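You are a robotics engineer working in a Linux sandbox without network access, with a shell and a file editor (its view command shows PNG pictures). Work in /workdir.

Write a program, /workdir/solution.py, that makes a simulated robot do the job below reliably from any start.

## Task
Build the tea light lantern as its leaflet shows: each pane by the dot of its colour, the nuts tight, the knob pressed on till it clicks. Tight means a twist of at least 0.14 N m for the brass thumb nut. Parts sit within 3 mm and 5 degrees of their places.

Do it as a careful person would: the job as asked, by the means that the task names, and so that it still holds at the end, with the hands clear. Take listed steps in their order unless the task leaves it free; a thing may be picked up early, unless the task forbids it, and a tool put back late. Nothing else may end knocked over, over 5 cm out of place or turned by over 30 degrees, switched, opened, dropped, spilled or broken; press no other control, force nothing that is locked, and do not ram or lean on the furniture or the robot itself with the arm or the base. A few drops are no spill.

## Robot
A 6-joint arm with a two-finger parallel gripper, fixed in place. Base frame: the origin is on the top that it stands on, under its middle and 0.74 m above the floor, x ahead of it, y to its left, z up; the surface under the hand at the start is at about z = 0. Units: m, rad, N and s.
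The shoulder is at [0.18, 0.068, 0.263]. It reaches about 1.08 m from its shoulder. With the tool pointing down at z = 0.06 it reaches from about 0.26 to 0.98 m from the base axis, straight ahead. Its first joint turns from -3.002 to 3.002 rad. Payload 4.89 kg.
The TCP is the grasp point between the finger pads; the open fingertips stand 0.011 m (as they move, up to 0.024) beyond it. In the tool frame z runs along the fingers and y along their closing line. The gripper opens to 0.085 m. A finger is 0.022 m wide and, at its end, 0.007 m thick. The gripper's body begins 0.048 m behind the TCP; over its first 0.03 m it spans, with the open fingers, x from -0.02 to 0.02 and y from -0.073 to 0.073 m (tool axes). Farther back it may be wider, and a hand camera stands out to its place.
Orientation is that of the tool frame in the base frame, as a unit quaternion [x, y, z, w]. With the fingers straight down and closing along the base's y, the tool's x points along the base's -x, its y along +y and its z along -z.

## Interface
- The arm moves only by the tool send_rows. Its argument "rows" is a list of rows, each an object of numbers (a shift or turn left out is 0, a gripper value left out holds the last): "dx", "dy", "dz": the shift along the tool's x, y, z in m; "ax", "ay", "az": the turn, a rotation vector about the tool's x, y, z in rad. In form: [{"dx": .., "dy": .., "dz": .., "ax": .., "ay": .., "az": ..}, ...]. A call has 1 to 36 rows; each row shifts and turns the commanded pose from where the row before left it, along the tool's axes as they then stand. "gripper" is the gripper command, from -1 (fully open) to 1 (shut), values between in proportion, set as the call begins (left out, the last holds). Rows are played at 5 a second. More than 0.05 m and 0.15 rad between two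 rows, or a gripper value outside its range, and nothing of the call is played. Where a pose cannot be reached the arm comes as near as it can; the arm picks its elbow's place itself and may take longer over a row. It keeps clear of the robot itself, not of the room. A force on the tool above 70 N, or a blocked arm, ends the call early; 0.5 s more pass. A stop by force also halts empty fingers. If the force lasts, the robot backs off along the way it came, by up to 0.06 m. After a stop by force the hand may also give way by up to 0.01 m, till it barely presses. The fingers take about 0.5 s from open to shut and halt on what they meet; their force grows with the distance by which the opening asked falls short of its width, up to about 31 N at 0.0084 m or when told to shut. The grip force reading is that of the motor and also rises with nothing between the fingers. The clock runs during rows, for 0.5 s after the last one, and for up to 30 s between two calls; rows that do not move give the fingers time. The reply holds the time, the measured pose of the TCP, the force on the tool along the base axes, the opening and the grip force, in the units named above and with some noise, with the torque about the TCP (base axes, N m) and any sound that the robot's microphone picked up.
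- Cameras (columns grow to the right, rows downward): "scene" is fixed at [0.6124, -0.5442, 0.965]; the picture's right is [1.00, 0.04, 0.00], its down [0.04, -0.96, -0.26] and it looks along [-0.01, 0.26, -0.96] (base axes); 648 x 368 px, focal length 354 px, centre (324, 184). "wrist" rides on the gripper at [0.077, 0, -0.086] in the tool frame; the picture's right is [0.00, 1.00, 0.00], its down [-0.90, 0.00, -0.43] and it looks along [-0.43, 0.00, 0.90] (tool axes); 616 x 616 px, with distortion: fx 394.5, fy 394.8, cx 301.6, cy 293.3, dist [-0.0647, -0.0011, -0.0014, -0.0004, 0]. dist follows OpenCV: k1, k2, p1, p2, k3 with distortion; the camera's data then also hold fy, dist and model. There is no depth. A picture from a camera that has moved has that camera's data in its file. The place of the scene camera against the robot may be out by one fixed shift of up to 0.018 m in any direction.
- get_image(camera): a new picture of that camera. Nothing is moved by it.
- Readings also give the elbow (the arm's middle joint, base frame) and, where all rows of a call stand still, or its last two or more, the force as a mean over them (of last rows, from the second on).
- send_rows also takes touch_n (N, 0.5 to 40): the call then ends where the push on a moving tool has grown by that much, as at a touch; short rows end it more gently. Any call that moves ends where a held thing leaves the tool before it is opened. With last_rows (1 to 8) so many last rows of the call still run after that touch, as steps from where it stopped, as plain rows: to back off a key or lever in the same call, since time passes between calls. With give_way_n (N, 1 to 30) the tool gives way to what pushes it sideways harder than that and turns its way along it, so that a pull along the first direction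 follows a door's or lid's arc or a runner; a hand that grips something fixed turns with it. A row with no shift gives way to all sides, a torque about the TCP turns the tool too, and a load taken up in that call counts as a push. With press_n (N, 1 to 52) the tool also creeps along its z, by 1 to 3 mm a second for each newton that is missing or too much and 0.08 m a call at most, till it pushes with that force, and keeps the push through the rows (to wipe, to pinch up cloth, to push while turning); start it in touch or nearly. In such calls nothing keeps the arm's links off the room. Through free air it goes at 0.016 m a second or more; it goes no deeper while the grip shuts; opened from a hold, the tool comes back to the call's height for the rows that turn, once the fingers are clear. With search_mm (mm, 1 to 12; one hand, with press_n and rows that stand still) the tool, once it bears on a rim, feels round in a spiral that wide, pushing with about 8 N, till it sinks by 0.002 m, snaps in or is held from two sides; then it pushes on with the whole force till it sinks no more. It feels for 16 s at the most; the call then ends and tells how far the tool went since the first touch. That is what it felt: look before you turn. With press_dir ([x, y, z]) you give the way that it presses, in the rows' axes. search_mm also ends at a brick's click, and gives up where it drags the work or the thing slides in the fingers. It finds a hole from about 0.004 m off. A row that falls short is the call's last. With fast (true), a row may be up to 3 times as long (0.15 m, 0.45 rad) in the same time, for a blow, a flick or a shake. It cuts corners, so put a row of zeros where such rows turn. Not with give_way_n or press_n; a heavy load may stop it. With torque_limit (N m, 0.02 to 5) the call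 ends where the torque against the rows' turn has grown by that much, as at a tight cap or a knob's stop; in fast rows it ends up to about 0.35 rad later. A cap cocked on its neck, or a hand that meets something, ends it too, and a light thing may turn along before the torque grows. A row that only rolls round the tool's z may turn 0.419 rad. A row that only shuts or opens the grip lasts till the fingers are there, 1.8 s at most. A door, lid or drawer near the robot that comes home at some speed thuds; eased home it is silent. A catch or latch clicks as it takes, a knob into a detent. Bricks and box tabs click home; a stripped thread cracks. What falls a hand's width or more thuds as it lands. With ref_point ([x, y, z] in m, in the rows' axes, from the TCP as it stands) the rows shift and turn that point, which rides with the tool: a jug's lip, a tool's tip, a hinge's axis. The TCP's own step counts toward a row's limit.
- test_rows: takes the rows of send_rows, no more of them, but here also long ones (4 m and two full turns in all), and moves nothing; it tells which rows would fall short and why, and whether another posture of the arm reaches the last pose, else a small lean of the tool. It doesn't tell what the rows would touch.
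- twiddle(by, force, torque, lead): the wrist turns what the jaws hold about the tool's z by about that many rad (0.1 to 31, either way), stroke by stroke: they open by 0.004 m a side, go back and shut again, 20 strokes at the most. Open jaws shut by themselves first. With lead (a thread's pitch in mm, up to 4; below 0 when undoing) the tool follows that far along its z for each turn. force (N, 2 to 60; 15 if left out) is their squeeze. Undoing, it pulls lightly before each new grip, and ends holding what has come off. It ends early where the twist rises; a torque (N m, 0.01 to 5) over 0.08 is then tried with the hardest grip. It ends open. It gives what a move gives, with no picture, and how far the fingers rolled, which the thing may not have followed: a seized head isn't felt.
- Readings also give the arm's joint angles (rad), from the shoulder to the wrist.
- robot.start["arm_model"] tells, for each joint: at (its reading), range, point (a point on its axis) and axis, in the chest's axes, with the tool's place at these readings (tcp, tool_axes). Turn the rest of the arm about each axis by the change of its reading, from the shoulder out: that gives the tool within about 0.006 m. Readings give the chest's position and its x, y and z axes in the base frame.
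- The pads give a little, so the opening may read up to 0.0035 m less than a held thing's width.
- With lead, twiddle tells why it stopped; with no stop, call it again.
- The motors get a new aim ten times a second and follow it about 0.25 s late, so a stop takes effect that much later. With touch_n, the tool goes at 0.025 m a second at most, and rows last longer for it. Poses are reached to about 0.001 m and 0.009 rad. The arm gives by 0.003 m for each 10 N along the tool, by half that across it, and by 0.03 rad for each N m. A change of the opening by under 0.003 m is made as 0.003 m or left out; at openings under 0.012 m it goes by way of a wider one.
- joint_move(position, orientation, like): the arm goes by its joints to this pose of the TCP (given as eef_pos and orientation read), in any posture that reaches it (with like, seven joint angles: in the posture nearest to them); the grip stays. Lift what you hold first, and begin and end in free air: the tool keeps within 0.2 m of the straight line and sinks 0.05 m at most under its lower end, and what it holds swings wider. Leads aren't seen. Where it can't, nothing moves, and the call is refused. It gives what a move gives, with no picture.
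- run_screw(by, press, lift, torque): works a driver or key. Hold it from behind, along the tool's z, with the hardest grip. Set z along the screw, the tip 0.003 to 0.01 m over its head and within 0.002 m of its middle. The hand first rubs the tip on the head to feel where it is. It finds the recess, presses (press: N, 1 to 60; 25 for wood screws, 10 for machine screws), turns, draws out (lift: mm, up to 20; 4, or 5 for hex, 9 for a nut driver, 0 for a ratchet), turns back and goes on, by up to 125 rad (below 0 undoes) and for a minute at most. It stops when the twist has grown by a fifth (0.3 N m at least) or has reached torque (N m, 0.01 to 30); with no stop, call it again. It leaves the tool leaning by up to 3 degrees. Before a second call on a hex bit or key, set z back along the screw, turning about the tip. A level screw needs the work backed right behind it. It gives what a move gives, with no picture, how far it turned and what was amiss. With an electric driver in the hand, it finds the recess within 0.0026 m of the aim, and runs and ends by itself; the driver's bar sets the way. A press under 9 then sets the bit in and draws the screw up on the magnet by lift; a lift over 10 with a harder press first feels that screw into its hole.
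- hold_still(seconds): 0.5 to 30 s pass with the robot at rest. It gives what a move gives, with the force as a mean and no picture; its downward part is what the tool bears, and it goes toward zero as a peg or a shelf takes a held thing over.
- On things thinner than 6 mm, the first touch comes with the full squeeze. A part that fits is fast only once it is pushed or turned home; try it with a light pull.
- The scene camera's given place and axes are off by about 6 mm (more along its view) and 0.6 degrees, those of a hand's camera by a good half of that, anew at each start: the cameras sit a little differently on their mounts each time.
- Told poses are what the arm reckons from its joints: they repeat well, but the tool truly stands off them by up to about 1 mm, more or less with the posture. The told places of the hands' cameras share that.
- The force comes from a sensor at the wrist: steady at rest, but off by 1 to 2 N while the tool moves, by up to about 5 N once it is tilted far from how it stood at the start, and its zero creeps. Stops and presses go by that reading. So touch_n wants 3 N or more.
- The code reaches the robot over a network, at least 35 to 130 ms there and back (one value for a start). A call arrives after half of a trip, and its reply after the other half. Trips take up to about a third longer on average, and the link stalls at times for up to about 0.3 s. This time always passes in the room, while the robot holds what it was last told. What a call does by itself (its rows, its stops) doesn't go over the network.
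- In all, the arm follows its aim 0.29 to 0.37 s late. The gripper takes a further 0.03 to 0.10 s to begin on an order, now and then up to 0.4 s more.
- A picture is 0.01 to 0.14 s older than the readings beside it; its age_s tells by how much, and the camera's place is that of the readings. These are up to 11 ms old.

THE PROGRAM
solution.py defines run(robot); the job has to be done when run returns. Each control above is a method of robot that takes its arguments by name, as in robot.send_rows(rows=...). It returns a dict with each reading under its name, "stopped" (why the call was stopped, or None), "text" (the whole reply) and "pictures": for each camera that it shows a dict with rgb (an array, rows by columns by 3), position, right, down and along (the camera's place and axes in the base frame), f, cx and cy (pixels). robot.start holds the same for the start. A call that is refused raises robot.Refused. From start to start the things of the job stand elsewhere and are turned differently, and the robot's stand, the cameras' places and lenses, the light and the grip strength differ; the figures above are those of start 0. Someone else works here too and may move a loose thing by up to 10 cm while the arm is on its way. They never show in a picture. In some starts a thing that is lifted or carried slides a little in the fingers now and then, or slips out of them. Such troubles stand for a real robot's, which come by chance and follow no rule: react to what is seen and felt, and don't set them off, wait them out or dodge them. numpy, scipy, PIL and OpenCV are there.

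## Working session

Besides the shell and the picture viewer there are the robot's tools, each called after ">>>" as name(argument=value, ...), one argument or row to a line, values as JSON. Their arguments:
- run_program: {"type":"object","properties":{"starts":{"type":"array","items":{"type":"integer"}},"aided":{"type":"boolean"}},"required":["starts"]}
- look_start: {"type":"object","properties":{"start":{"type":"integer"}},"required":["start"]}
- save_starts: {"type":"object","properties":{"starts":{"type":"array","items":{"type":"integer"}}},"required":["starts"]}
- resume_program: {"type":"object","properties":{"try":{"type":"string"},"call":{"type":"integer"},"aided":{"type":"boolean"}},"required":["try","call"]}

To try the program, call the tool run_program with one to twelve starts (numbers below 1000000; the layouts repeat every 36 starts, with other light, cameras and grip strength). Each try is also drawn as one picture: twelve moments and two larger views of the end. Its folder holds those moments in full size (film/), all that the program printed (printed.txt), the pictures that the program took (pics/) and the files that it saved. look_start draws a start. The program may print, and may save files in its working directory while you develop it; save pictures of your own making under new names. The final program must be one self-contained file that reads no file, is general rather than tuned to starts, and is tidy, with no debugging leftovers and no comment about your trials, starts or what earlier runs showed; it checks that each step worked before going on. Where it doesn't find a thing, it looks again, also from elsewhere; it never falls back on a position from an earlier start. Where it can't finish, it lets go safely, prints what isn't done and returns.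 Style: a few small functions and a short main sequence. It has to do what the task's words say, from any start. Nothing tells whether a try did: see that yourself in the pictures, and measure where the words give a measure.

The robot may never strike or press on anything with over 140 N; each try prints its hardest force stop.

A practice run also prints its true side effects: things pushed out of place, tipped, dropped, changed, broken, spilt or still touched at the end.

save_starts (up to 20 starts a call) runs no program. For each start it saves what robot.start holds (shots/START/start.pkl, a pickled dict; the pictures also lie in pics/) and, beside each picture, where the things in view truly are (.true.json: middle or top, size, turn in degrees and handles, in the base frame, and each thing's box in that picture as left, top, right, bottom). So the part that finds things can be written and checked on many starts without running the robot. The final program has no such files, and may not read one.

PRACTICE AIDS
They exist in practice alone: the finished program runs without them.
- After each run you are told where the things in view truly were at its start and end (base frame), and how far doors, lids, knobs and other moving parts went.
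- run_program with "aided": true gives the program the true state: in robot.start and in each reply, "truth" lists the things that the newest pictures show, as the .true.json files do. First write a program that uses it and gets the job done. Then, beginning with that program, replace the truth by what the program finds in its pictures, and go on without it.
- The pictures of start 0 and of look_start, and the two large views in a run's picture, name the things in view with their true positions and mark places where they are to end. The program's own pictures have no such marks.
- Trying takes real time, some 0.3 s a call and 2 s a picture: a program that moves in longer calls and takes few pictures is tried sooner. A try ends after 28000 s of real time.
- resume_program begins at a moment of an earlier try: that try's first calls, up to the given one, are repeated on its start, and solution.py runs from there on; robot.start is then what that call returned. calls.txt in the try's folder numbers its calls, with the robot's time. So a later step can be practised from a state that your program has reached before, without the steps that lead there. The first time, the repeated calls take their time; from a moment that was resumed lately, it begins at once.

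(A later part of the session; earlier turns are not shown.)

```bash
cd /workdir; ls; cat build.sh; wc -l src/*; cat src/a_geometry.py src/b_shapes.py
```

```text
__pycache__
build.sh
cal0.py
cols.pkl
dev.py
devhooks.py
dims.py
e1.py
e10.py
e2.py
e3.py
e4.py
e5.py
e6.py
e7.py
e8.py
e9.py
geo.py
lib0.py
mont.py
mounts.pkl
old
pics
runs
shots
shows.py
solution.py
src
start0
t1.py
t2.py
tab.py
v
vis0.py
vw.py
#!/bin/bash
cd /workdir; cat src/*.py devhooks.py > solution.py; for a in "$@"; do echo "$a" >> solution.py; done; python -m py_compile solution.py && python -m pyflakes solution.py 2>/dev/null | head
   80 src/a_geometry.py
  176 src/b_shapes.py
  101 src/c_arm.py
  314 src/d_vision.py
  207 src/e_bench.py
  302 src/f_work.py
  106 src/g_main.py
 1286 total
"""Builds the tea light lantern of the leaflet with the wrist camera and the sense of touch.

Lengths are in millimetres, angles in radians and poses are 4 x 4 matrices in the base frame.
"""
import functools
import itertools

import cv2
import numpy as np
from numpy.linalg import inv, norm
from scipy.optimize import least_squares
from scipy.spatial.transform import Rotation

PI = np.pi
DEG = PI / 180
UP = np.array([0.0, 0.0, 1.0])


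class Trouble(Exception):
    """A step did not work out."""


# ---------------------------------------------------------------- poses

def pose(shift=(0, 0, 0), turn=(0, 0, 0)):
    matrix = np.eye(4)
    matrix[:3, :3] = cv2.Rodrigues(np.array(turn, float))[0]
    matrix[:3, 3] = shift
    return matrix


def flat(x=0.0, y=0.0, z=0.0, yaw=0.0):
    return pose((x, y, z), (0, 0, yaw))


def pointing(point, yaw, lean=0.0):
    """Tool pose with the fingers down, leant towards the heading; the camera trails behind."""
    return flat(*point, yaw) @ pose(turn=(0, PI - lean, 0))


def raised(matrix, height):
    return flat(z=height) @ matrix


def apply(matrix, points):
    return np.asarray(points, float) @ matrix[:3, :3].T + matrix[:3, 3]


def turn_of(matrix):
    return Rotation.from_matrix(matrix[:3, :3]).as_rotvec()


def yaw_of(matrix):
    return np.arctan2(matrix[1, 0], matrix[0, 0])


def tilt_of(matrix):
    return np.arccos(np.clip(matrix[2, 2], -1, 1))


def wrap(angle):
    return (angle + PI) % (2 * PI) - PI


def unit(vectors):
    return vectors / (norm(vectors, axis=-1, keepdims=True) + 1e-12)


def heading(yaw):
    return np.array([np.cos(yaw), np.sin(yaw), 0.0])


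def bearing(point):
    return np.arctan2(point[1], point[0])


def swing(start, end):
    """The shortest turn that takes one direction into another."""
    axis = np.cross(start, end)
    return unit(axis) * np.arctan2(norm(axis), start @ end)


# ---------------------------------------------------------------- shapes

def circle(radius, x=0, y=0, count=48):
    angles = np.arange(count) * 2 * PI / count
    return np.c_[x + radius * np.cos(angles), y + radius * np.sin(angles)]


def oblong(half_x, half_y, x=0, y=0):
    return np.array([(-1, -1), (1, -1), (1, 1), (-1, 1)]) * (half_x, half_y) + (x, y)


def edge_points(start, end, face, other_face):
    """Evenly spaced rows of point, direction and the normals of the two faces that meet there."""
    start, end, face, other_face = (np.reshape(array, (-1, 3)) for array in (start, end, face, other_face))
    ends = np.cumsum(norm(end - start, axis=1))
    stations = np.arange(0.9, ends[-1], 2.1)
    index = np.searchsorted(ends, stations)
    direction = unit(end - start)[index]
    points = end[index] - direction * (ends[index] - stations)[:, None]
    return np.hstack([points, direction, face[index], other_face[index]])


class Body:
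    """An outline that is scaled along a profile of (scale, height) pairs."""

    def __init__(self, outline, profile, x=0, y=0):
        self.centre, self.half = np.array([x, y]), np.abs(outline).max(0)
        self.round = len(outline) > 20
        self.profile = np.array(profile, float)
        rings = np.array([np.c_[outline * scale + (x, y), np.full(len(outline), z)]
                          for scale, z in [(0, profile[0][1]), *profile, (0, profile[-1][1])]])
        beside = np.roll(rings, -1, 1)
        faces = unit(np.cross(beside[1:] - rings[:-1], rings[1:] - beside[:-1]))
        self.edges = np.vstack([
            edge_points(rings[1:-1], beside[1:-1], faces[:-1], faces[1:]),
            edge_points(rings[1:-2], rings[2:-1], faces[1:-1], np.roll(faces, 1, 1)[1:-1])])

    def distance(self, points):
        """About how far the points lie outside; hollows count as filled."""
        offset, z = np.abs(points[..., :2] - self.centre), points[..., 2]
        nearest = np.full(z.shape, np.inf)
        for (scale0, z0), (scale1, z1) in zip(self.profile, self.profile[1:]):
            if z1 > z0:
                scale = np.interp(z, (z0, z1), (scale0, scale1))
                aside = (np.hypot(offset[..., 0], offset[..., 1]) - scale * self.half[0] if self.round else
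                         np.maximum(offset[..., 0] - scale * self.half[0], offset[..., 1] - scale * self.half[1]))
                nearest = np.minimum(nearest, np.maximum(aside, np.maximum(z0 - z, z - z1)))
        return nearest


def turned(*profile, x=0, y=0):
    return Body(circle(1), profile, x, y)


def prism(outline, bottom, top):
    return Body(np.array(outline, float), [(1, bottom), (1, top)])


def mark(outline, z):
    """The edges of a hole or a dot in a level face."""
    points = np.c_[outline, np.full(len(outline), z)]
    normals = np.tile(UP, (len(points), 1))
    return edge_points(points, np.roll(points, -1, 0), normals, normals * 0)


class Shape:
    """A kind of part, standing on its origin. It looks the same again after a turn by its period."""

    def __init__(self, name, colour, bodies, marks=(), period=0.0):
        self.name, self.colour, self.bodies, self.period = name, colour, bodies, period
        self.edges = np.vstack([body.edges for body in bodies] + list(marks))
        self.radius = norm(self.edges[:, :2], axis=1).max()
        self.height = bodies[0].profile[:, 1].max()
        self.inside = np.array([(*(bodies[0].half * spot), z * self.height) for z in (0.45, 0.7)
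                                for spot in circle(0.6, count=8)])

    def distance(self, points):
        return np.min([body.distance(points) for body in self.bodies], axis=0)

    def outline(self, eye):
        """Points and directions of the edges that face an eye."""
        point, direction, face, other_face = np.split(self.edges, 4, axis=1)
        front, other_front = (((eye - point) * normal).sum(1) > 0 for normal in (face, other_face))
        sharp = (face * other_face).sum(1) < 0.8
        shown = (front != other_front) | (sharp & front)
        return point[shown], direction[shown]


ROD, ROD_TOP, PLATE_TOP, DOT = 48, 112, 20, 62
CORNERS = [(ROD, ROD), (-ROD, ROD), (-ROD, -ROD), (ROD, -ROD)]
SIDES = [(1, 0), (0, 1), (-1, 0), (0, -1)]
PANE_COLOURS = ("red", "yellow", "green", "blue")

BASE = Shape("base", "slate", period=PI / 2,
             bodies=[prism(oblong(72, 72), 0, PLATE_TOP)]
             + [turned((2.8, PLATE_TOP), (2.8, ROD_TOP - 1), (2, ROD_TOP), x=x, y=y) for x, y in CORNERS],
             marks=[mark(circle(6.5, DOT * x, DOT * y, 16), PLATE_TOP) for x, y in SIDES]
             + [mark(oblong(11.2, 11.2, x, y), PLATE_TOP) for x, y in CORNERS] + [mark(circle(29.2), PLATE_TOP)])
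COASTER = Shape("coaster", "cork", [turned((28, 0), (28, 13), (23, 13), (23, 8))])
HOLDER = Shape("holder", "brass", [turned((22, 0), (22, 13), (20.5, 13), (20.5, 2))])
TEA_LIGHT = Shape("tea light", "wax", [turned((19, 0), (19, 18))])
POST = Shape("post", "walnut", period=2 * PI, marks=[mark(circle(3.6, count=16), 78)],
             bodies=[prism([(-10, -10), (-2.25, -10), (-2.25, -4.8), (2.25, -4.8), (2.25, -10), (10, -10), (10, 10),
                            (-10, 10), (-10, 2.25), (-4.8, 2.25), (-4.8, -2.25), (-10, -2.25)], 0, 78)])
PANES = [Shape(colour + " pane", colour, [prism(oblong(42, 1.5), 0, 72)], period=PI) for colour in PANE_COLOURS]
PANE_ENDS = Shape("pane seen edge on", None, PANES[0].bodies)
PANE_ENDS.edges = np.array([(41.8 * x, 0, 36 + 35.8 * z, 0, 1, 0, x, 0, 0, 0, 0, z) for x in (-1, 1) for z in (-1, 1)])
FRAME = Shape("frame", "walnut", [prism(oblong(61, 61), 0, 10)], period=PI / 2,
              marks=[mark(circle(32.5), 10)] + [mark(circle(3.9, x, y, 16), 10) for x, y in CORNERS])
NUT = Shape("nut", "brass", [turned((7, 0), (7, 7), (11, 7.7), (11, 16), (8, 18))])
COWL = Shape("cowl", "copper", [turned((31.3, 0), (31.3, 6.5), (37, 6.5), (37, 7.5), (14, 22), (14, 40), (12.5, 42),
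                                       (3, 42), (3, 50))])
KNOB = Shape("knob", "walnut", [turned((8, 0), (8, 9), (10.8, 10.6), (12, 16.5), (11, 22), (7, 25.7))])
RACK = Shape("rack", "cork", [prism(oblong(55, 18), 0, 20)])


class Thing:
    """A shape at a pose."""

    def __init__(self, shape, place):
        self.shape, self.pose = shape, place

    def distance(self, points):
        return self.shape.distance(apply(inv(self.pose), points))

    def middle(self):
        return apply(self.pose, UP * self.shape.height / 2)


class Lantern(Shape):
    """The base with all that has been built on it."""

    def __init__(self):
        super().__init__("lantern", BASE.colour, BASE.bodies, period=BASE.period)
        self.edges, self.parts = BASE.edges, []

    def add(self, shape, seat):
        self.parts.append(Thing(shape, seat))
        if shape in (FRAME, COWL):
            self.edges = np.vstack([self.edges, shape.edges + np.r_[seat[:3, 3], np.zeros(9)]])

    def distance(self, points):
        return np.min([part.distance(points) for part in [BASE, *self.parts]], axis=0)

    def top(self):
        return max([ROD_TOP] + [part.pose[2, 3] + part.shape.height for part in self.parts])


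def block(corners, x_from, x_to, spacing):
    """Points all through a four-cornered figure in the tool's y and z that is drawn out along its x."""
    a, b, c, d = np.array(corners, float)
    xs, across, along = (np.linspace(0, 1, int(length / spacing) + 2)
                         for length in (x_to - x_from, norm(b - a), norm(d - a)))
    figure = [(a + (b - a) * u) * (1 - v) + (d + (c - d) * u) * v for u in across for v in along]
    return np.array([(x_from + (x_to - x_from) * x, *point) for x in xs for point in figure])


@functools.cache
def fingers(gap):
    """The convex pieces of the fingers and the palm as points in the tool frame."""
    half, tip = gap / 2, fingertip(gap)
    finger = [block([(half, tip), (half + 8, tip), (half + 8, tip - 38), (half, tip - 38)], -11, 11, 5),
              block([(half + 8, tip - 4), (half + 15, tip - 9), (half + 17, tip - 47), (half, tip - 38)], -11, 11, 6),
              block([(half, tip - 39), (half + 36, tip - 47), (half / 2 + 54, -72), (14, -62)], -19, 19, 8)]
    return finger + [piece * (1, -1, 1) for piece in finger] + [block(oblong(40, 20, 0, -72), -20, 20, 8)]


HAND_BODY = np.vstack([block(oblong(42, 50, 0, -138), -42, 42, 20), block(oblong(22, 25, 0, -104), 56, 106, 12),
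                       block(oblong(22, 23, 0, -92), -76, -38, 12)])


def fingertip(gap):
    """How far the fingertips stand beyond the grasp point."""
    return np.interp(gap, (0, 30, 60, 85), (24, 24, 19.3, 11))
```

```bash
cd /workdir; cat src/c_arm.py src/d_vision.py
```

```text
# ---------------------------------------------------------------- arm

FIRST_AXIS, SHOULDER_Z, WRIST_SIDE, WRIST_LINK, WRIST_TO_TCP, STRETCH = 60, 263, 134, 100, 242, 812
ROLL_LIMIT = 3.0
FULL_GAP = 85


def posture(tool):
    """The first joint, the last joint and the reach to spare at a tool pose."""
    x, y, z = tool[:3, 3] - WRIST_TO_TCP * tool[:3, 2] - (FIRST_AXIS, 0, SHOULDER_Z)
    first = np.arctan2(y, x) - np.arcsin(min(1, WRIST_SIDE / np.hypot(x, y)))
    side = heading(first + PI / 2)
    link = unit(np.cross(tool[:3, 2], side))
    roll = np.arctan2(np.cross(link, -tool[:3, 0]) @ tool[:3, 2], link @ -tool[:3, 0])
    return first, roll, STRETCH - norm((x, y, z) - WRIST_SIDE * side - WRIST_LINK * link)


def reachable(tool):
    _, roll, spare = posture(tool)
    return abs(roll) < ROLL_LIMIT and spare > 0


def between(start, end, step, turn_step):
    """Poses along a straight line, rolling the way round that the last joint allows."""
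    lean = swing(start[:3, 2], end[:3, 2])
    roll = yaw_of(inv(pose(turn=lean) @ start) @ end)
    (first0, roll0, _), (first1, roll1, _) = posture(start), posture(end)
    roll += 2 * PI * round((roll1 - roll0 - wrap(first1 - first0) - roll) / (2 * PI))
    shift = end[:3, 3] - start[:3, 3]
    count = int(max(1, np.ceil(norm(shift) / step), np.ceil(np.hypot(norm(lean), roll) / turn_step)))
    poses = []
    for part in np.arange(1, count + 1) / count:
        poses.append(pose(turn=lean * part) @ start @ flat(yaw=roll * part))
        poses[-1][:3, 3] = start[:3, 3] + shift * part
    return poses


class Arm:
    """Moves the tool and keeps the latest readings."""

    def __init__(self, robot):
        self.robot = robot
        self.sounds = ""
        self.act(robot.start)

    def read(self, reply):
        self.reply = reply
        self.pose = pose(np.array(reply["eef_pos"]) * 1000, Rotation.from_quat(reply["orientation"]).as_rotvec())
        self.gap = reply["finger_gap"] * 1000
        self.sounds += "".join(line for line in reply["text"].splitlines() if line.startswith("heard"))
        return reply

    def act(self, reply):
        """Takes over from a call that has left the tool where it saw fit."""
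        self.read(reply)
        self.aim = self.pose
        return reply

    def rows(self, goals, step, turn_step):
        rows, last = [], self.aim
        for goal in goals:
            for target in between(last, goal, step, turn_step):
                change = inv(last) @ target
                values = np.r_[change[:3, 3] / 1000, turn_of(change)]
                rows.append(dict(zip(("dx", "dy", "dz", "ax", "ay", "az"), values.tolist())))
                last = target
        return rows

    def can_pass(self, *goals):
        return "would fall short" not in self.robot.test_rows(rows=self.rows(goals, 150, 0.7)[:36])

    def move(self, *goals, step=40, turn_step=0.14, **options):
        """Goes through the goals in straight lines; tells whether it got to the last one."""
        rows = self.rows(goals, step, turn_step)
        for first in range(0, len(rows), 36):
            reply = self.read(self.robot.send_rows(rows=rows[first:first + 36], **options))
            if reply["stopped"] or "out of reach" in reply["text"]:
                self.aim = self.pose
                return False
        self.aim = goals[-1]
        return True

    def settle(self):
        """Takes out what the tool stands off its aim by more than the drive's own grain."""
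        goal = self.aim
        for _ in range(3):
            shift = self.pose[:3, 3] - goal[:3, 3]
            turn = turn_of(self.pose @ inv(goal))
            shift, turn = shift * (abs(shift) > 0.65), turn * (abs(turn) > 0.006)
            if not shift.any() and not turn.any():
                break
            self.aim = pose(turn=turn) @ goal
            self.aim[:3, 3] = goal[:3, 3] + shift
            if not self.move(goal):
                break

    def grip(self, gap):
        command = float(np.clip(1 - 2 * gap / FULL_GAP, -1, 1))
        self.read(self.robot.send_rows(rows=[{"dz": 0.0}], gripper=command))


# ---------------------------------------------------------------- pictures

def camera_pose(picture):
    told = np.eye(4)
    told[:3, :3] = Rotation.from_matrix(np.c_[picture["right"], picture["down"], picture["along"]]).as_matrix()
    told[:3, 3] = np.array(picture["position"]) * 1000
    return told


class View:
    """One picture of the wrist camera, taken from a tool pose with the camera at its seat on the hand."""

    def __init__(self, picture, tool, seat, gap, wood):
        self.tool, self.pose = tool, tool @ seat
        self.focus = np.array([picture["f"], picture.get("fy", picture["f"])])
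        self.middle = np.array([picture["cx"], picture["cy"]])
        self.lens = picture.get("dist", np.zeros(5))
        self.image = cv2.GaussianBlur(picture["rgb"].astype(np.float32), (0, 0), 0.7)
        logs = np.log(self.image + 8)
        self.tones = np.dstack([logs.mean(2), -np.diff(logs)]) - wood.astype(np.float32)
        self.masks = {}
        along_x, along_y = (cv2.Sobel(logs, cv2.CV_32F, *order) / 8 for order in ((1, 0), (0, 1)))
        xx, yy, xy = (along_x ** 2).sum(2), (along_y ** 2).sum(2), (along_x * along_y).sum(2)
        self.grain = np.dstack([xx - yy, 2 * xy]) / (xx + yy + 0.002)[..., None]
        self.open = np.ones(self.image.shape[:2], np.uint8)
        for piece in fingers(round(gap) + 2):
            cv2.fillConvexPoly(self.open, cv2.convexHull(self.project(piece, inv(seat)).astype(np.int32)), 0)
        self.open = cv2.erode(self.open, np.ones((7, 7)), borderValue=0)
        self.rgb = picture["rgb"]  # dev

    def mask(self, colour):
        if colour not in self.masks:
            (hue_from, hue_to), (pale, strong), (dark, bright) = COLOURS[colour]
            light, red, yellow = cv2.split(self.tones)
            strength, hue = cv2.cartToPolar(red, yellow, angleInDegrees=True)
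            self.masks[colour] = np.float32(((hue - hue_from) % 360 <= hue_to - hue_from) & (pale <= strength)
                                            & (strength < strong) & (dark < light) & (light < bright))
        return self.masks[colour]

    def project(self, points, to_camera=None):
        local = apply(inv(self.pose) if to_camera is None else to_camera, points)
        x, y = (np.clip(local[..., k] / np.maximum(local[..., 2], 1), -1.5, 1.5) for k in (0, 1))
        k1, k2, p1, p2, k3 = self.lens
        square = x * x + y * y
        gain = 1 + square * (k1 + square * (k2 + square * k3))
        return np.stack([x * gain + 2 * p1 * x * y + p2 * (square + 2 * x * x),
                         y * gain + 2 * p2 * x * y + p1 * (square + 2 * y * y)], -1) * self.focus + self.middle

    def shows(self, pixels):
        return sample(self.open, pixels, cv2.INTER_NEAREST) > 0

    def edges(self, shape, place, others=(), most=600):
        """The edges of a shape that nothing hides, in the shape's own frame; of those that crowd, the nearest."""
        eye = (inv(place) @ self.pose)[:3, 3]
        points, directions = shape.outline(eye)
        distances = norm(points - eye, axis=1)
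        order = np.argsort(distances)
        cells = self.project(apply(place, points[order])) // (2 * self.focus[0] / distances.mean())
        kept = np.sort(order[np.unique(cells @ (1, 10000), return_index=True)[1]])
        points, directions = (array[kept[::len(kept) // most + 1]] for array in (points, directions))
        rays = points[:, None] + unit(eye - points)[:, None] * (np.arange(1, 42) ** 1.3)[:, None]
        free = self.shows(self.project(apply(place, points))) & (shape.distance(rays).min(1) > -0.15)
        rays = apply(place, rays)
        for other in others:
            near = free & (norm(rays[..., :2] - other.pose[:2, 3], axis=2).min(1) < other.shape.radius + 30)
            if near.any():
                free[near] = other.distance(rays[near]).min(1) > 0.8
        return points[free], directions[free]

    def normals(self, points, directions):
        pixels = self.project(points)
        return pixels, unit(self.project(points + 0.1 * directions) - pixels)[:, ::-1] * (1, -1)

    def agreement(self, pixels, normals):
        """How well the picture's edges run across the normals at these pixels, from -1 to 1."""
        grain = sample(self.grain, pixels)
        return grain[..., 0] * (normals[:, 0] ** 2 - normals[:, 1] ** 2) + grain[..., 1] * 2 * normals.prod(1)

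    def snap(self, pixels, normals, reach):
        """Moves each pixel along its normal onto the clearest edge; tells also which found one."""
        steps = np.arange(-reach - 1, reach + 1.1, 0.5)
        lines = pixels[:, None] + normals[:, None] * steps[:, None]
        beside = normals[:, None, ::-1] * (1, -1)
        profile = sum(sample(self.image, lines + k * beside, cv2.INTER_CUBIC) for k in (-1, 0, 1)) / 3
        slope, steps = norm(profile[:, 2:] - profile[:, :-2], axis=2), steps[1:-1]
        peaks = (slope[:, 1:-1] >= slope[:, 2:]) & (slope[:, 1:-1] >= slope[:, :-2]) & (slope[:, 1:-1] > 3)
        best = np.argmax(peaks * (slope ** 0.5 * np.exp(-0.5 * (steps / reach) ** 2))[:, 1:-1], axis=1) + 1
        left, top, right = (slope[np.arange(len(best)), best + k] for k in (-1, 0, 1))
        offset = steps[best] + 0.25 * (left - right) / np.minimum(left - 2 * top + right, -1e-6)
        return pixels + normals * offset[:, None], peaks.any(1)


def sample(image, pixels, method=cv2.INTER_LINEAR):
    shape = pixels.shape[:-1]
    if not pixels.size:
        return np.zeros(shape + image.shape[2:])
    values = cv2.remap(image, pixels.reshape(-1, shape[-1], 2).astype(np.float32), None, method)
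    return values.reshape(shape + image.shape[2:])


def match(views, shape, place, reach, turns=(0.0,), others=(), axes=None):
    """The pose at which a shape's edges fit best, and how well they do.

    The shape is slid along the x and y of the axes and turned about their z; by default they lie level.
    """
    axes = flat(*place[:3, 3]) if axes is None else axes
    steps = np.linspace(-reach, reach, 2 * min(16, int(reach * 1.6)) + 1)
    shifts = np.array(list(itertools.product(steps, steps)))
    best, best_score = place, -1.0
    for turn in turns:
        trial = axes @ flat(yaw=turn) @ inv(axes) @ place
        total, count = np.zeros(len(shifts)), 30
        for view in views:
            points, directions = view.edges(shape, trial, others, 150)
            points = apply(trial, points)
            pixels, normals = view.normals(points, directions @ trial[:3, :3].T)
            drift = np.array([view.project(points + axis) - pixels for axis in axes[:3, :2].T])
            total += view.agreement(pixels + np.tensordot(shifts, drift, 1), normals).sum(1)
            count += len(points)
        if total.max() / count > best_score:
            best, best_score = pose(axes[:3, :2] @ shifts[total.argmax()]) @ trial, total.max() / count
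    return best, best_score


def fit_edges(views, shape, to_camera, changes, spread, others=(), reaches=(3, 2, 1.5)):
    """The small changes that lay a shape's edges onto the pictures' edges.

    to_camera(changes, view) is the shape's pose in that camera; spread tells how large each change may be.
    """
    for reach in reaches:
        pairs = []
        for view in views:
            place = view.pose @ to_camera(changes, view)
            points, directions = view.edges(shape, place, others)
            pixels, normals = view.normals(apply(place, points), directions @ place[:3, :3].T)
            pixels, found = view.snap(pixels, normals, reach)
            pairs.append((view, points[found], pixels[found], normals[found]))

        def misses(values):
            across = np.concatenate([((view.project(points, to_camera(values, view)) - pixels) * normals).sum(1)
                                     for view, points, pixels, normals in pairs])
            scale = max(0.4, reach / 5)
            return np.r_[np.sign(across) * np.sqrt(np.log1p((across / scale) ** 2)), values / spread]

        changes = least_squares(misses, changes, x_scale=spread, max_nfev=12).x
    return changes


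def refine(views, shape, place, spread, others=(), axes=None):
    """Fits a pose to a fraction of a pixel; spread bounds the shifts along the axes and the turns about them."""
    axes = place if axes is None else axes
    free = np.nonzero(spread)[0]

    def moved(changes):
        values = np.zeros(6)
        values[free] = changes
        return axes @ pose(values[:3], values[3:]) @ inv(axes) @ place

    return moved(fit_edges(views, shape, lambda changes, view: inv(view.pose) @ moved(changes),
                           np.zeros(len(free)), np.array(spread)[free], others))


class Imprint:
    """The edges of a thing just where one picture shows them, to be looked for in later pictures."""

    def __init__(self, view, shape, place):
        points, directions = view.edges(shape, place)
        to_camera = inv(view.pose) @ place
        pixels, normals = view.normals(apply(place, points), directions @ place[:3, :3].T)
        snapped, found = view.snap(pixels, normals, 2.5)
        found &= view.agreement(snapped, normals) > 0.25
        shifts = (snapped - pixels) / view.focus * apply(to_camera, points)[:, 2:]
        self.points, self.directions = (points + shifts @ to_camera[:2, :3])[found], directions[found]

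    def outline(self, eye):
        return self.points, self.directions

    def distance(self, points):
        return np.ones(points.shape[:-1])


def follow(view, imprint, hold):
    """Where a held thing is now, after any slide or swivel between the pads, and how well it fits there.

    Of the changes that explain the picture, a small one and one straight down are preferred.
    """
    place, closing = view.tool @ hold, view.tool[:3, 1]
    pads = flat(*apply(view.tool, (0, 0, 15)), bearing(closing) + PI / 2) @ pose(turn=(PI / 2, 0, 0))
    points, directions = view.edges(imprint, place, most=120)
    slides = np.array(list(itertools.product(np.arange(-10, 10.1, 0.5), np.arange(-18, 6.1, 0.75))))
    shifts, unlikely = slides @ pads[:3, :2].T, abs(slides) @ (0.025, 0.004)
    best, best_score = place, -1.0
    for turn in np.arange(-12, 12.1, 0.75) * DEG:
        trial = pads @ flat(yaw=turn) @ inv(pads) @ place
        _, normals = view.normals(apply(trial, points), directions @ trial[:3, :3].T)
        scores = view.agreement(view.project(apply(trial, points) + shifts[:, None]), normals).mean(1)
        scores -= unlikely + 0.5 * abs(turn)
        if scores.max() > best_score:
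            best, best_score = pose(shifts[scores.argmax()]) @ trial, scores.max()
    place = refine([view], imprint, best, (0.04, 0.3, 0.1, 0.003, 0.003, 0.004), axes=pads)
    return inv(view.tool) @ place, best_score


def calibrate(views, base):
    """Fits the base and the camera's seat on the hand to pictures from all round the base."""
    def to_camera(changes, view):
        return inv(view.pose @ pose(changes[:3], changes[3:6])) @ base @ pose(changes[6:9], changes[9:])

    def misses(changes):
        return np.r_[np.ravel([view.project(plate, to_camera(changes, view)) - pixels
                               for view, pixels in zip(views, seen)]), changes / spread]

    spread = np.array([5, 5, 5, 0.02, 0.02, 0.02, 10, 10, 0.3, 0.001, 0.001, 0.1])
    plate = np.c_[CORNERS, np.full(4, PLATE_TOP)]
    seen = [view.project(apply(match([view], BASE, base, 32, np.arange(-6, 7, 1.5) * DEG)[0], plate)) for view in views]
    rough = least_squares(misses, np.zeros(12), x_scale=spread, loss="cauchy", f_scale=4).x
    changes = fit_edges(views, BASE, to_camera, rough, spread, reaches=(8, 5, 3, 2, 1.5))
    return pose(changes[:3], changes[3:6]), base @ pose(changes[6:9], changes[9:])


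# ---------------------------------------------------------------- finding things

# Hue in degrees, saturation and brightness of each material, all taken against the table's wood.
COLOURS = {"table": ((-180, 180), (0, 0.075), (-1.2, 0.7)),
           "slate": ((-140, -100), (0.25, 0.55), (-2.0, -0.2)),
           "wax": ((-150, -105), (0.13, 0.3), (-0.1, 2)),
           "cork": ((36, 62), (0.14, 0.32), (-0.8, 0.3)),
           "walnut": ((-35, 36), (0.11, 0.42), (-3, -0.3)),
           "copper": ((15, 45), (0.33, 1.0), (-3, 2)),
           "brass": ((66, 115), (0.25, 3), (-3, 2)),
           "red": ((-35, 36), (0.38, 3), (-3, 2)),
           "yellow": ((68, 98), (0.25, 3), (-3, 2)),
           "green": ((98, 205), (0.22, 3), (-3, 0)),
           "blue": ((-116, -55), (0.22, 3), (-3, 0))}
DOT_TONES = {"red": (0.75, -0.2), "yellow": (0.06, 0.75), "green": (-0.65, 0.25), "blue": (-0.57, -0.8)}
WOOD = np.array([4.85, 0.12, 0.27])


def colour_share(views, colour, points):
    """At each point, the share of the pictures showing it that have this colour there, and their number."""
    hits = count = np.zeros(points.shape[:-1], np.float32)
    for view in views:
        pixels = view.project(points)
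        shown = view.shows(pixels)
        hits, count = hits + sample(view.mask(colour), pixels) * shown, count + shown
    return hits / np.maximum(count, 1), count


def spots(views, shape, centre, span, level, most):
    """The likeliest places for a shape, going by its colour alone."""
    steps = np.arange(-span, span, 2.5)
    grid = np.dstack([*np.meshgrid(centre[0] + steps, centre[1] + steps), np.full((len(steps),) * 2, level)])
    heights = {max(shape.height * 0.9, shape.height - 9), shape.height * 0.45}
    filled = np.prod([colour_share(views, shape.colour, grid + UP * z)[0] for z in heights], axis=0)
    size = shape.radius / 2.5 * (0.3 if shape in PANES else 0.5)
    peaks = cv2.GaussianBlur(filled, (0, 0), size) - cv2.GaussianBlur(filled, (0, 0), size * 2)
    found = []
    while len(found) < most and peaks.max() > 0.025:
        spot = grid[np.unravel_index(peaks.argmax(), peaks.shape)]
        near = norm(grid - spot, axis=2) < shape.radius * 1.3
        found.append(np.average(grid[near], 0, np.maximum(peaks[near] - 0.5 * peaks.max(), 0)))
        peaks[norm(grid - found[-1], axis=2) < shape.radius * 1.5] = 0
    return found


def facing(views, point, most=3):
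    """The pictures that show a point best."""
    showing = [view for view in views if view.shows(view.project(point + np.c_[oblong(8, 8), np.zeros(4)])).all()]
    return sorted(showing, key=lambda view: norm(view.pose[:3, 3] - point))[:most]


def search(views, shape, place, reach, others=()):
    """The best fit of a shape near a place, however it is turned, and how well it fits."""
    step = 3.5 / norm(shape.bodies[0].half)
    turns = np.arange(0, min(shape.period, PI / 2 if shape is POST else PI), step) if shape.period else (0,)
    place, _ = match(views, shape, place, reach, turns, others)
    return locate(views, shape, place, others)


def locate(views, shape, place, others=(), reach=5):
    """The exact pose of a shape that stands about at a place, and how well it fits there."""
    turns = np.arange(-3, 4) / norm(shape.bodies[0].half) if shape.period else (0,)
    place, _ = match(views, shape, place, reach, turns, others)
    place = refine(views, shape, place, (3, 3, 0, 0.05 * (shape in PANES), 0, 0.1 * bool(shape.period)), others)
    if shape is POST:
        place = max((place @ flat(yaw=k * PI / 2) for k in range(4)), key=lambda turn: grooves_show(views, turn))
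    return match(views, shape, place, 0, others=others)


def grooves_show(views, place):
    """How much the two places on a post's top where its grooves should be differ from the wood beside them."""
    notch, wood = oblong(0.8, 0.8, -7.3), np.vstack([oblong(0.8, 0.8, -7, y) for y in (-5.3, 5.3)])
    return sum(norm(tone([view], side, notch, POST.height) - tone([view], side, wood, POST.height))
               for view in views for side in (place, place @ flat(yaw=PI / 2)))


def has_colour(views, shape, place):
    """Whether the pictures show a shape's colour at a pose; for a pane, more of it than of any other pane's."""
    shares = {colour: colour_share(views, colour, apply(place, shape.inside))[0].mean()
              for colour in (PANE_COLOURS if shape in PANES else [shape.colour])}
    return shares[shape.colour] == max(shares.values()) > (0.15 if shape in PANES else 0.4)


def tone(views, place, outline, z):
    """The typical colour along a level outline."""
    points = apply(place, np.c_[outline, np.full(len(outline), z)])
    return np.median(np.vstack([sample(view.tones, view.project(points)) for view in views]), axis=0)


def nearest_turn(place, before, period):
    """A pose turned by whole periods to be most like an earlier one."""
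    return place @ flat(yaw=-round(yaw_of(inv(before) @ place) / period) * period)
```

```bash
cd /workdir; cat src/e_bench.py
```

```text
# ---------------------------------------------------------------- the bench

# The loose parts: how many there are of each and how high they stand before the work begins.
KIT = {FRAME: (1, 12), COWL: (1, 0), POST: (4, 0), **{pane: (1, 6) for pane in PANES},
       HOLDER: (1, 0), COASTER: (1, 0), TEA_LIGHT: (1, 0), NUT: (4, 0), KNOB: (1, 0)}
GOOD_FIT, FAIR_FIT = 0.42, 0.33
HEADROOM = 20


class Bench:
    """The arm, its camera and what they know of the things on the table."""

    def __init__(self, robot):
        self.robot, self.arm = robot, Arm(robot)
        self.told_seat = inv(self.arm.pose) @ camera_pose(robot.start["pictures"]["wrist"])
        self.seat, self.wood = self.told_seat, WOOD
        self.lantern = Thing(Lantern(), flat(z=-1000))
        self.overview, self.loose, self.dots = [], [], {}
        self.held = self.hold = self.imprint = self.origin = None

    def things(self, but=None):
        return [thing for thing in [self.lantern, *self.loose] if thing is not but]

    def missing(self):
        present = [thing.shape for thing in self.loose + self.lantern.shape.parts]
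        return [shape for shape, (count, _) in KIT.items() if present.count(shape) < count]

    def look(self):
        reply = self.robot.get_image(camera="wrist")
        picture = reply["pictures"]["wrist"]
        view = View(picture, camera_pose(picture) @ inv(self.told_seat), self.seat, self.arm.gap, self.wood)
        if self.held:
            self.held.pose = view.tool @ self.hold
        snap(self, view, reply)  # dev
        return view

    def move(self, *goals, **options):
        """Moves the tool and tells whether it arrived; notices when a held thing is lost on the way."""
        arrived = self.arm.move(*goals, **options)
        if not arrived: note("    stop", self.arm.pose[:3, 3], "gap", self.arm.gap, self.arm.reply["stopped"], self.arm.sounds[-30:])  # dev
        if self.held and self.arm.gap < 0.5 * GRIPS[self.held.shape][0]:
            lost, self.held = self.held, None
            self.loose.remove(lost)
            raise Trouble(f"the {lost.shape.name} slipped out of the fingers")
        return arrived

    def safe_height(self, way):
        """How high the tool has to be for the hand and its load to clear everything along a way."""
        points = np.vstack([*fingers(0), *fingers(FULL_GAP), HAND_BODY])
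        if self.held:
            points = np.vstack([points, apply(self.hold, self.held.shape.edges[:, :3])])
        poses = [way[0]] + [tool for start, end in zip(way, way[1:]) for tool in between(start, end, 2000, 0.3)]
        return self.lantern.shape.top() + HEADROOM - min((points @ tool[2, :3]).min() for tool in poses)

    def route(self, goal):
        """Waypoints to a pose over the top of everything, or None where the arm cannot go there."""
        start = self.arm.aim
        if not reachable(goal):
            return None
        if norm(goal[:2, 3] - start[:2, 3]) < 15 and norm(turn_of(inv(goal) @ start)) < 0.15:
            return [goal] if self.arm.can_pass(goal) else None
        turn = wrap(bearing(goal[:2, 3]) - bearing(start[:2, 3]))
        middle = bearing(start[:2, 3]) + turn / 2
        for detour in ([], [pointing(heading(middle) * 520 + UP * max(start[2, 3], goal[2, 3]), middle)],
                       [flat(yaw=turn / 3) @ start], [flat(yaw=-turn / 3) @ goal],
                       [flat(yaw=turn / 3) @ start, pointing(heading(middle) * 560, middle)]):
            height = self.safe_height([start, *detour, goal])
            way = [raised(tool, max(0, height - tool[2, 3])) for tool in (start, *detour, goal)] + [goal]
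            if self.arm.can_pass(*way):
                return way
        return None

    def travel(self, goal):
        way = self.route(goal)
        return way is not None and self.move(*way)

    def look_at(self, point, distance, yaw, leans=(-15, 0, -30, 15, 30)):
        """A picture with a point a little above its middle, from the first lean that the arm can take."""
        for lean in leans:
            tool = pointing((0, 0, 0), yaw, lean * DEG)
            tool[:3, 3] = point - apply(tool @ self.seat, (0, -0.12 * distance, distance))
            if self.travel(raised(tool, max(0, self.safe_height([tool]) - tool[2, 3]))):
                return self.look()
        note("    no view of", point, distance, yaw)  # dev
        return None

    def find_base(self, guess):
        """Looks for the base, beginning at a bearing and going on to both sides."""
        for turn in (0, 25, -25, 55, -55, 90, -90, 125, -125):
            yaw = guess + turn * DEG
            if not self.travel(pointing(heading(yaw) * 480 + UP * 380, yaw)):
                continue
            view = self.look()
            for spot in spots([view], BASE, heading(yaw) * 650, 500, 0, 2):
                place, score = search([view], self.lantern.shape, flat(*spot), 25)
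                if FAIR_FIT < score < 0.55 and (closer := self.look_at(spot, 380, bearing(spot))):
                    place, score = search([closer], self.lantern.shape, place, 25)
                note("base", place[:2, 3], score)  # dev
                if score > (GOOD_FIT if self.dots else 0.55):
                    return place
        raise Trouble("the base was not found")

    def study_base(self):
        """Looks at the base from all round: that gives the camera's seat, the wood's tone and the dots."""
        top = apply(self.lantern.pose, UP * PLATE_TOP)
        ways = [(0, -15), (-75, 10), (-160, -15), (60, 10), (130, -15)]
        views = [self.look_at(top, 285, bearing(top) + yaw * DEG, (lean, 0, -25)) for yaw, lean in ways]
        views = [view for view in views if view]
        if len(views) < 3:
            raise Trouble("the base could not be seen from all round")
        correction, place = calibrate(views, self.lantern.pose)
        for view in views:
            view.pose = view.tool @ self.seat @ correction
        note("seat", correction[:3, 3], turn_of(correction) * 1000, place[:3, 3], yaw_of(place) / DEG, [match([view], BASE, place, 0)[1] for view in views])  # dev
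        if min(match([view], BASE, place, 0)[1] for view in views) < 0.5:
            raise Trouble("the base could not be measured")
        self.seat, self.lantern.pose = self.seat @ correction, flat(*place[:3, 3], yaw_of(place))
        change = tone(views, place, np.vstack([circle(radius) for radius in (115, 135, 155)]), 0)
        self.wood, self.overview = self.wood + change, views
        for view in views:
            view.tones -= change
        tones = np.array([tone(views, place, circle(3, DOT * x, DOT * y, 8), PLATE_TOP)[1:] for x, y in SIDES])
        order = min(itertools.permutations(DOT_TONES), key=lambda names: norm(tones - [DOT_TONES[n] for n in names]))
        self.dots = {colour: side for side, colour in enumerate(order)}

    def locate_lantern(self, view):
        """Measures where the lantern stands now; looks for it where it has been moved."""
        before = self.lantern.pose
        place, score = locate([view], self.lantern.shape, before, self.loose, 5)
        note("  lantern", (inv(before) @ place)[:3, 3], yaw_of(inv(before) @ place) / DEG, score)  # dev
        if score > FAIR_FIT:
            self.lantern.pose = place
            return
        show(view, self.lantern.shape, place)  # dev
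        self.lantern.pose = nearest_turn(self.find_base(bearing(before[:2, 3])), before, BASE.period)
        raise Trouble("the lantern had been moved")

    def survey(self, shift=0):
        """Takes pictures of the whole work area and finds the parts in them."""
        yaw, distance = bearing(self.lantern.pose[:2, 3]), norm(self.lantern.pose[:2, 3])
        stations = [(distance + 130, -150, 10), (distance / 2 + 170, -150, -10), (290, -130, -25),
                    (290, 130, -25), (distance / 2 + 170, 150, -10), (distance + 130, 150, 10)]
        views = [self.look_at(heading(yaw) * (ahead - shift) + heading(yaw + PI / 2) * (aside - shift), 450, yaw,
                              (lean, lean - 15, lean + 15)) for ahead, aside, lean in stations]
        views = [view for view in views if view]
        self.overview = self.overview[:5] + views
        self.spot_parts(views)
        for shape in self.missing():
            for spot in self.leads(views, shape)[:3]:
                if shape in self.missing():
                    self.review(spot)

    def leads(self, views, shape):
        """The places that have a shape's colour and no known thing."""
        found = spots(views, shape, self.lantern.pose[:3, 3], 560, KIT[shape][1], KIT[shape][0] + 3)
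        return [spot for spot in found
                if all(thing.distance(spot + UP * shape.height / 2) > 0 for thing in self.things())]

    def spot_parts(self, views):
        """Adds the missing parts that the pictures show."""
        for shape in self.missing():
            for spot in self.leads(views, shape):
                nearest = facing(views, spot + UP * shape.height / 2)
                if not nearest or shape not in self.missing():
                    continue
                place, score = search(nearest, shape, flat(*spot), max(10, shape.radius / 2), self.things())
                part = Thing(shape, place)
                note("spot", shape.name, place[:2, 3], round(yaw_of(place) / DEG), score, has_colour(nearest, shape, place))  # dev
                if score > GOOD_FIT and has_colour(nearest, shape, place) and all(
                        thing.distance(part.middle()) > 3 for thing in self.things()):
                    self.loose.append(part)

    def recognise(self, views, thing, reach):
        """Measures a loose thing anew; forgets it where the pictures do not show it at its place."""
        others = self.things(but=thing)
        if thing.shape in PANES:
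            others.append(Thing(RACK, flat(*thing.pose[:2, 3], 0, yaw_of(thing.pose))))
        place, score = locate(views, thing.shape, thing.pose, others, reach)
        note("  see", thing.shape.name, (inv(thing.pose) @ place)[:3, 3], turn_of(inv(thing.pose) @ place) / DEG, score, colour_share(views, thing.shape.colour, apply(place, thing.shape.inside))[0].mean())  # dev
        show(views[0], thing.shape, place)  # dev
        if score > FAIR_FIT and has_colour(views, thing.shape, place):
            thing.pose = place
            return True
        self.loose.remove(thing)
        return False

    def review(self, point):
        """Looks at a place from two sides, and brings up to date what is known of the things round it."""
        point = np.array([*point[:2], 20])
        views = [self.look_at(point, 340, bearing(point) + turn, (-10, 5, -25, 20, 35)) for turn in (-0.6, 0.6)]
        views = [view for view in views if view]
        for thing in list(self.loose):
            if norm(thing.middle() - point) < 150 and len(facing(views, thing.middle())) == 2:
                self.recognise(views, thing, 8)
        self.spot_parts(views)

    def find(self, shape):
        """The loose part of a shape that lies nearest to the middle of the arm's range."""
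        for shift in (0, 80, -80, None):
            known = [thing for thing in self.loose if thing.shape is shape]
            if known:
                return min(known, key=lambda thing: abs(norm(thing.pose[:2, 3]) - 600))
            if shift is not None:
                self.survey(shift)
        raise Trouble(f"no {shape.name} was found")
```

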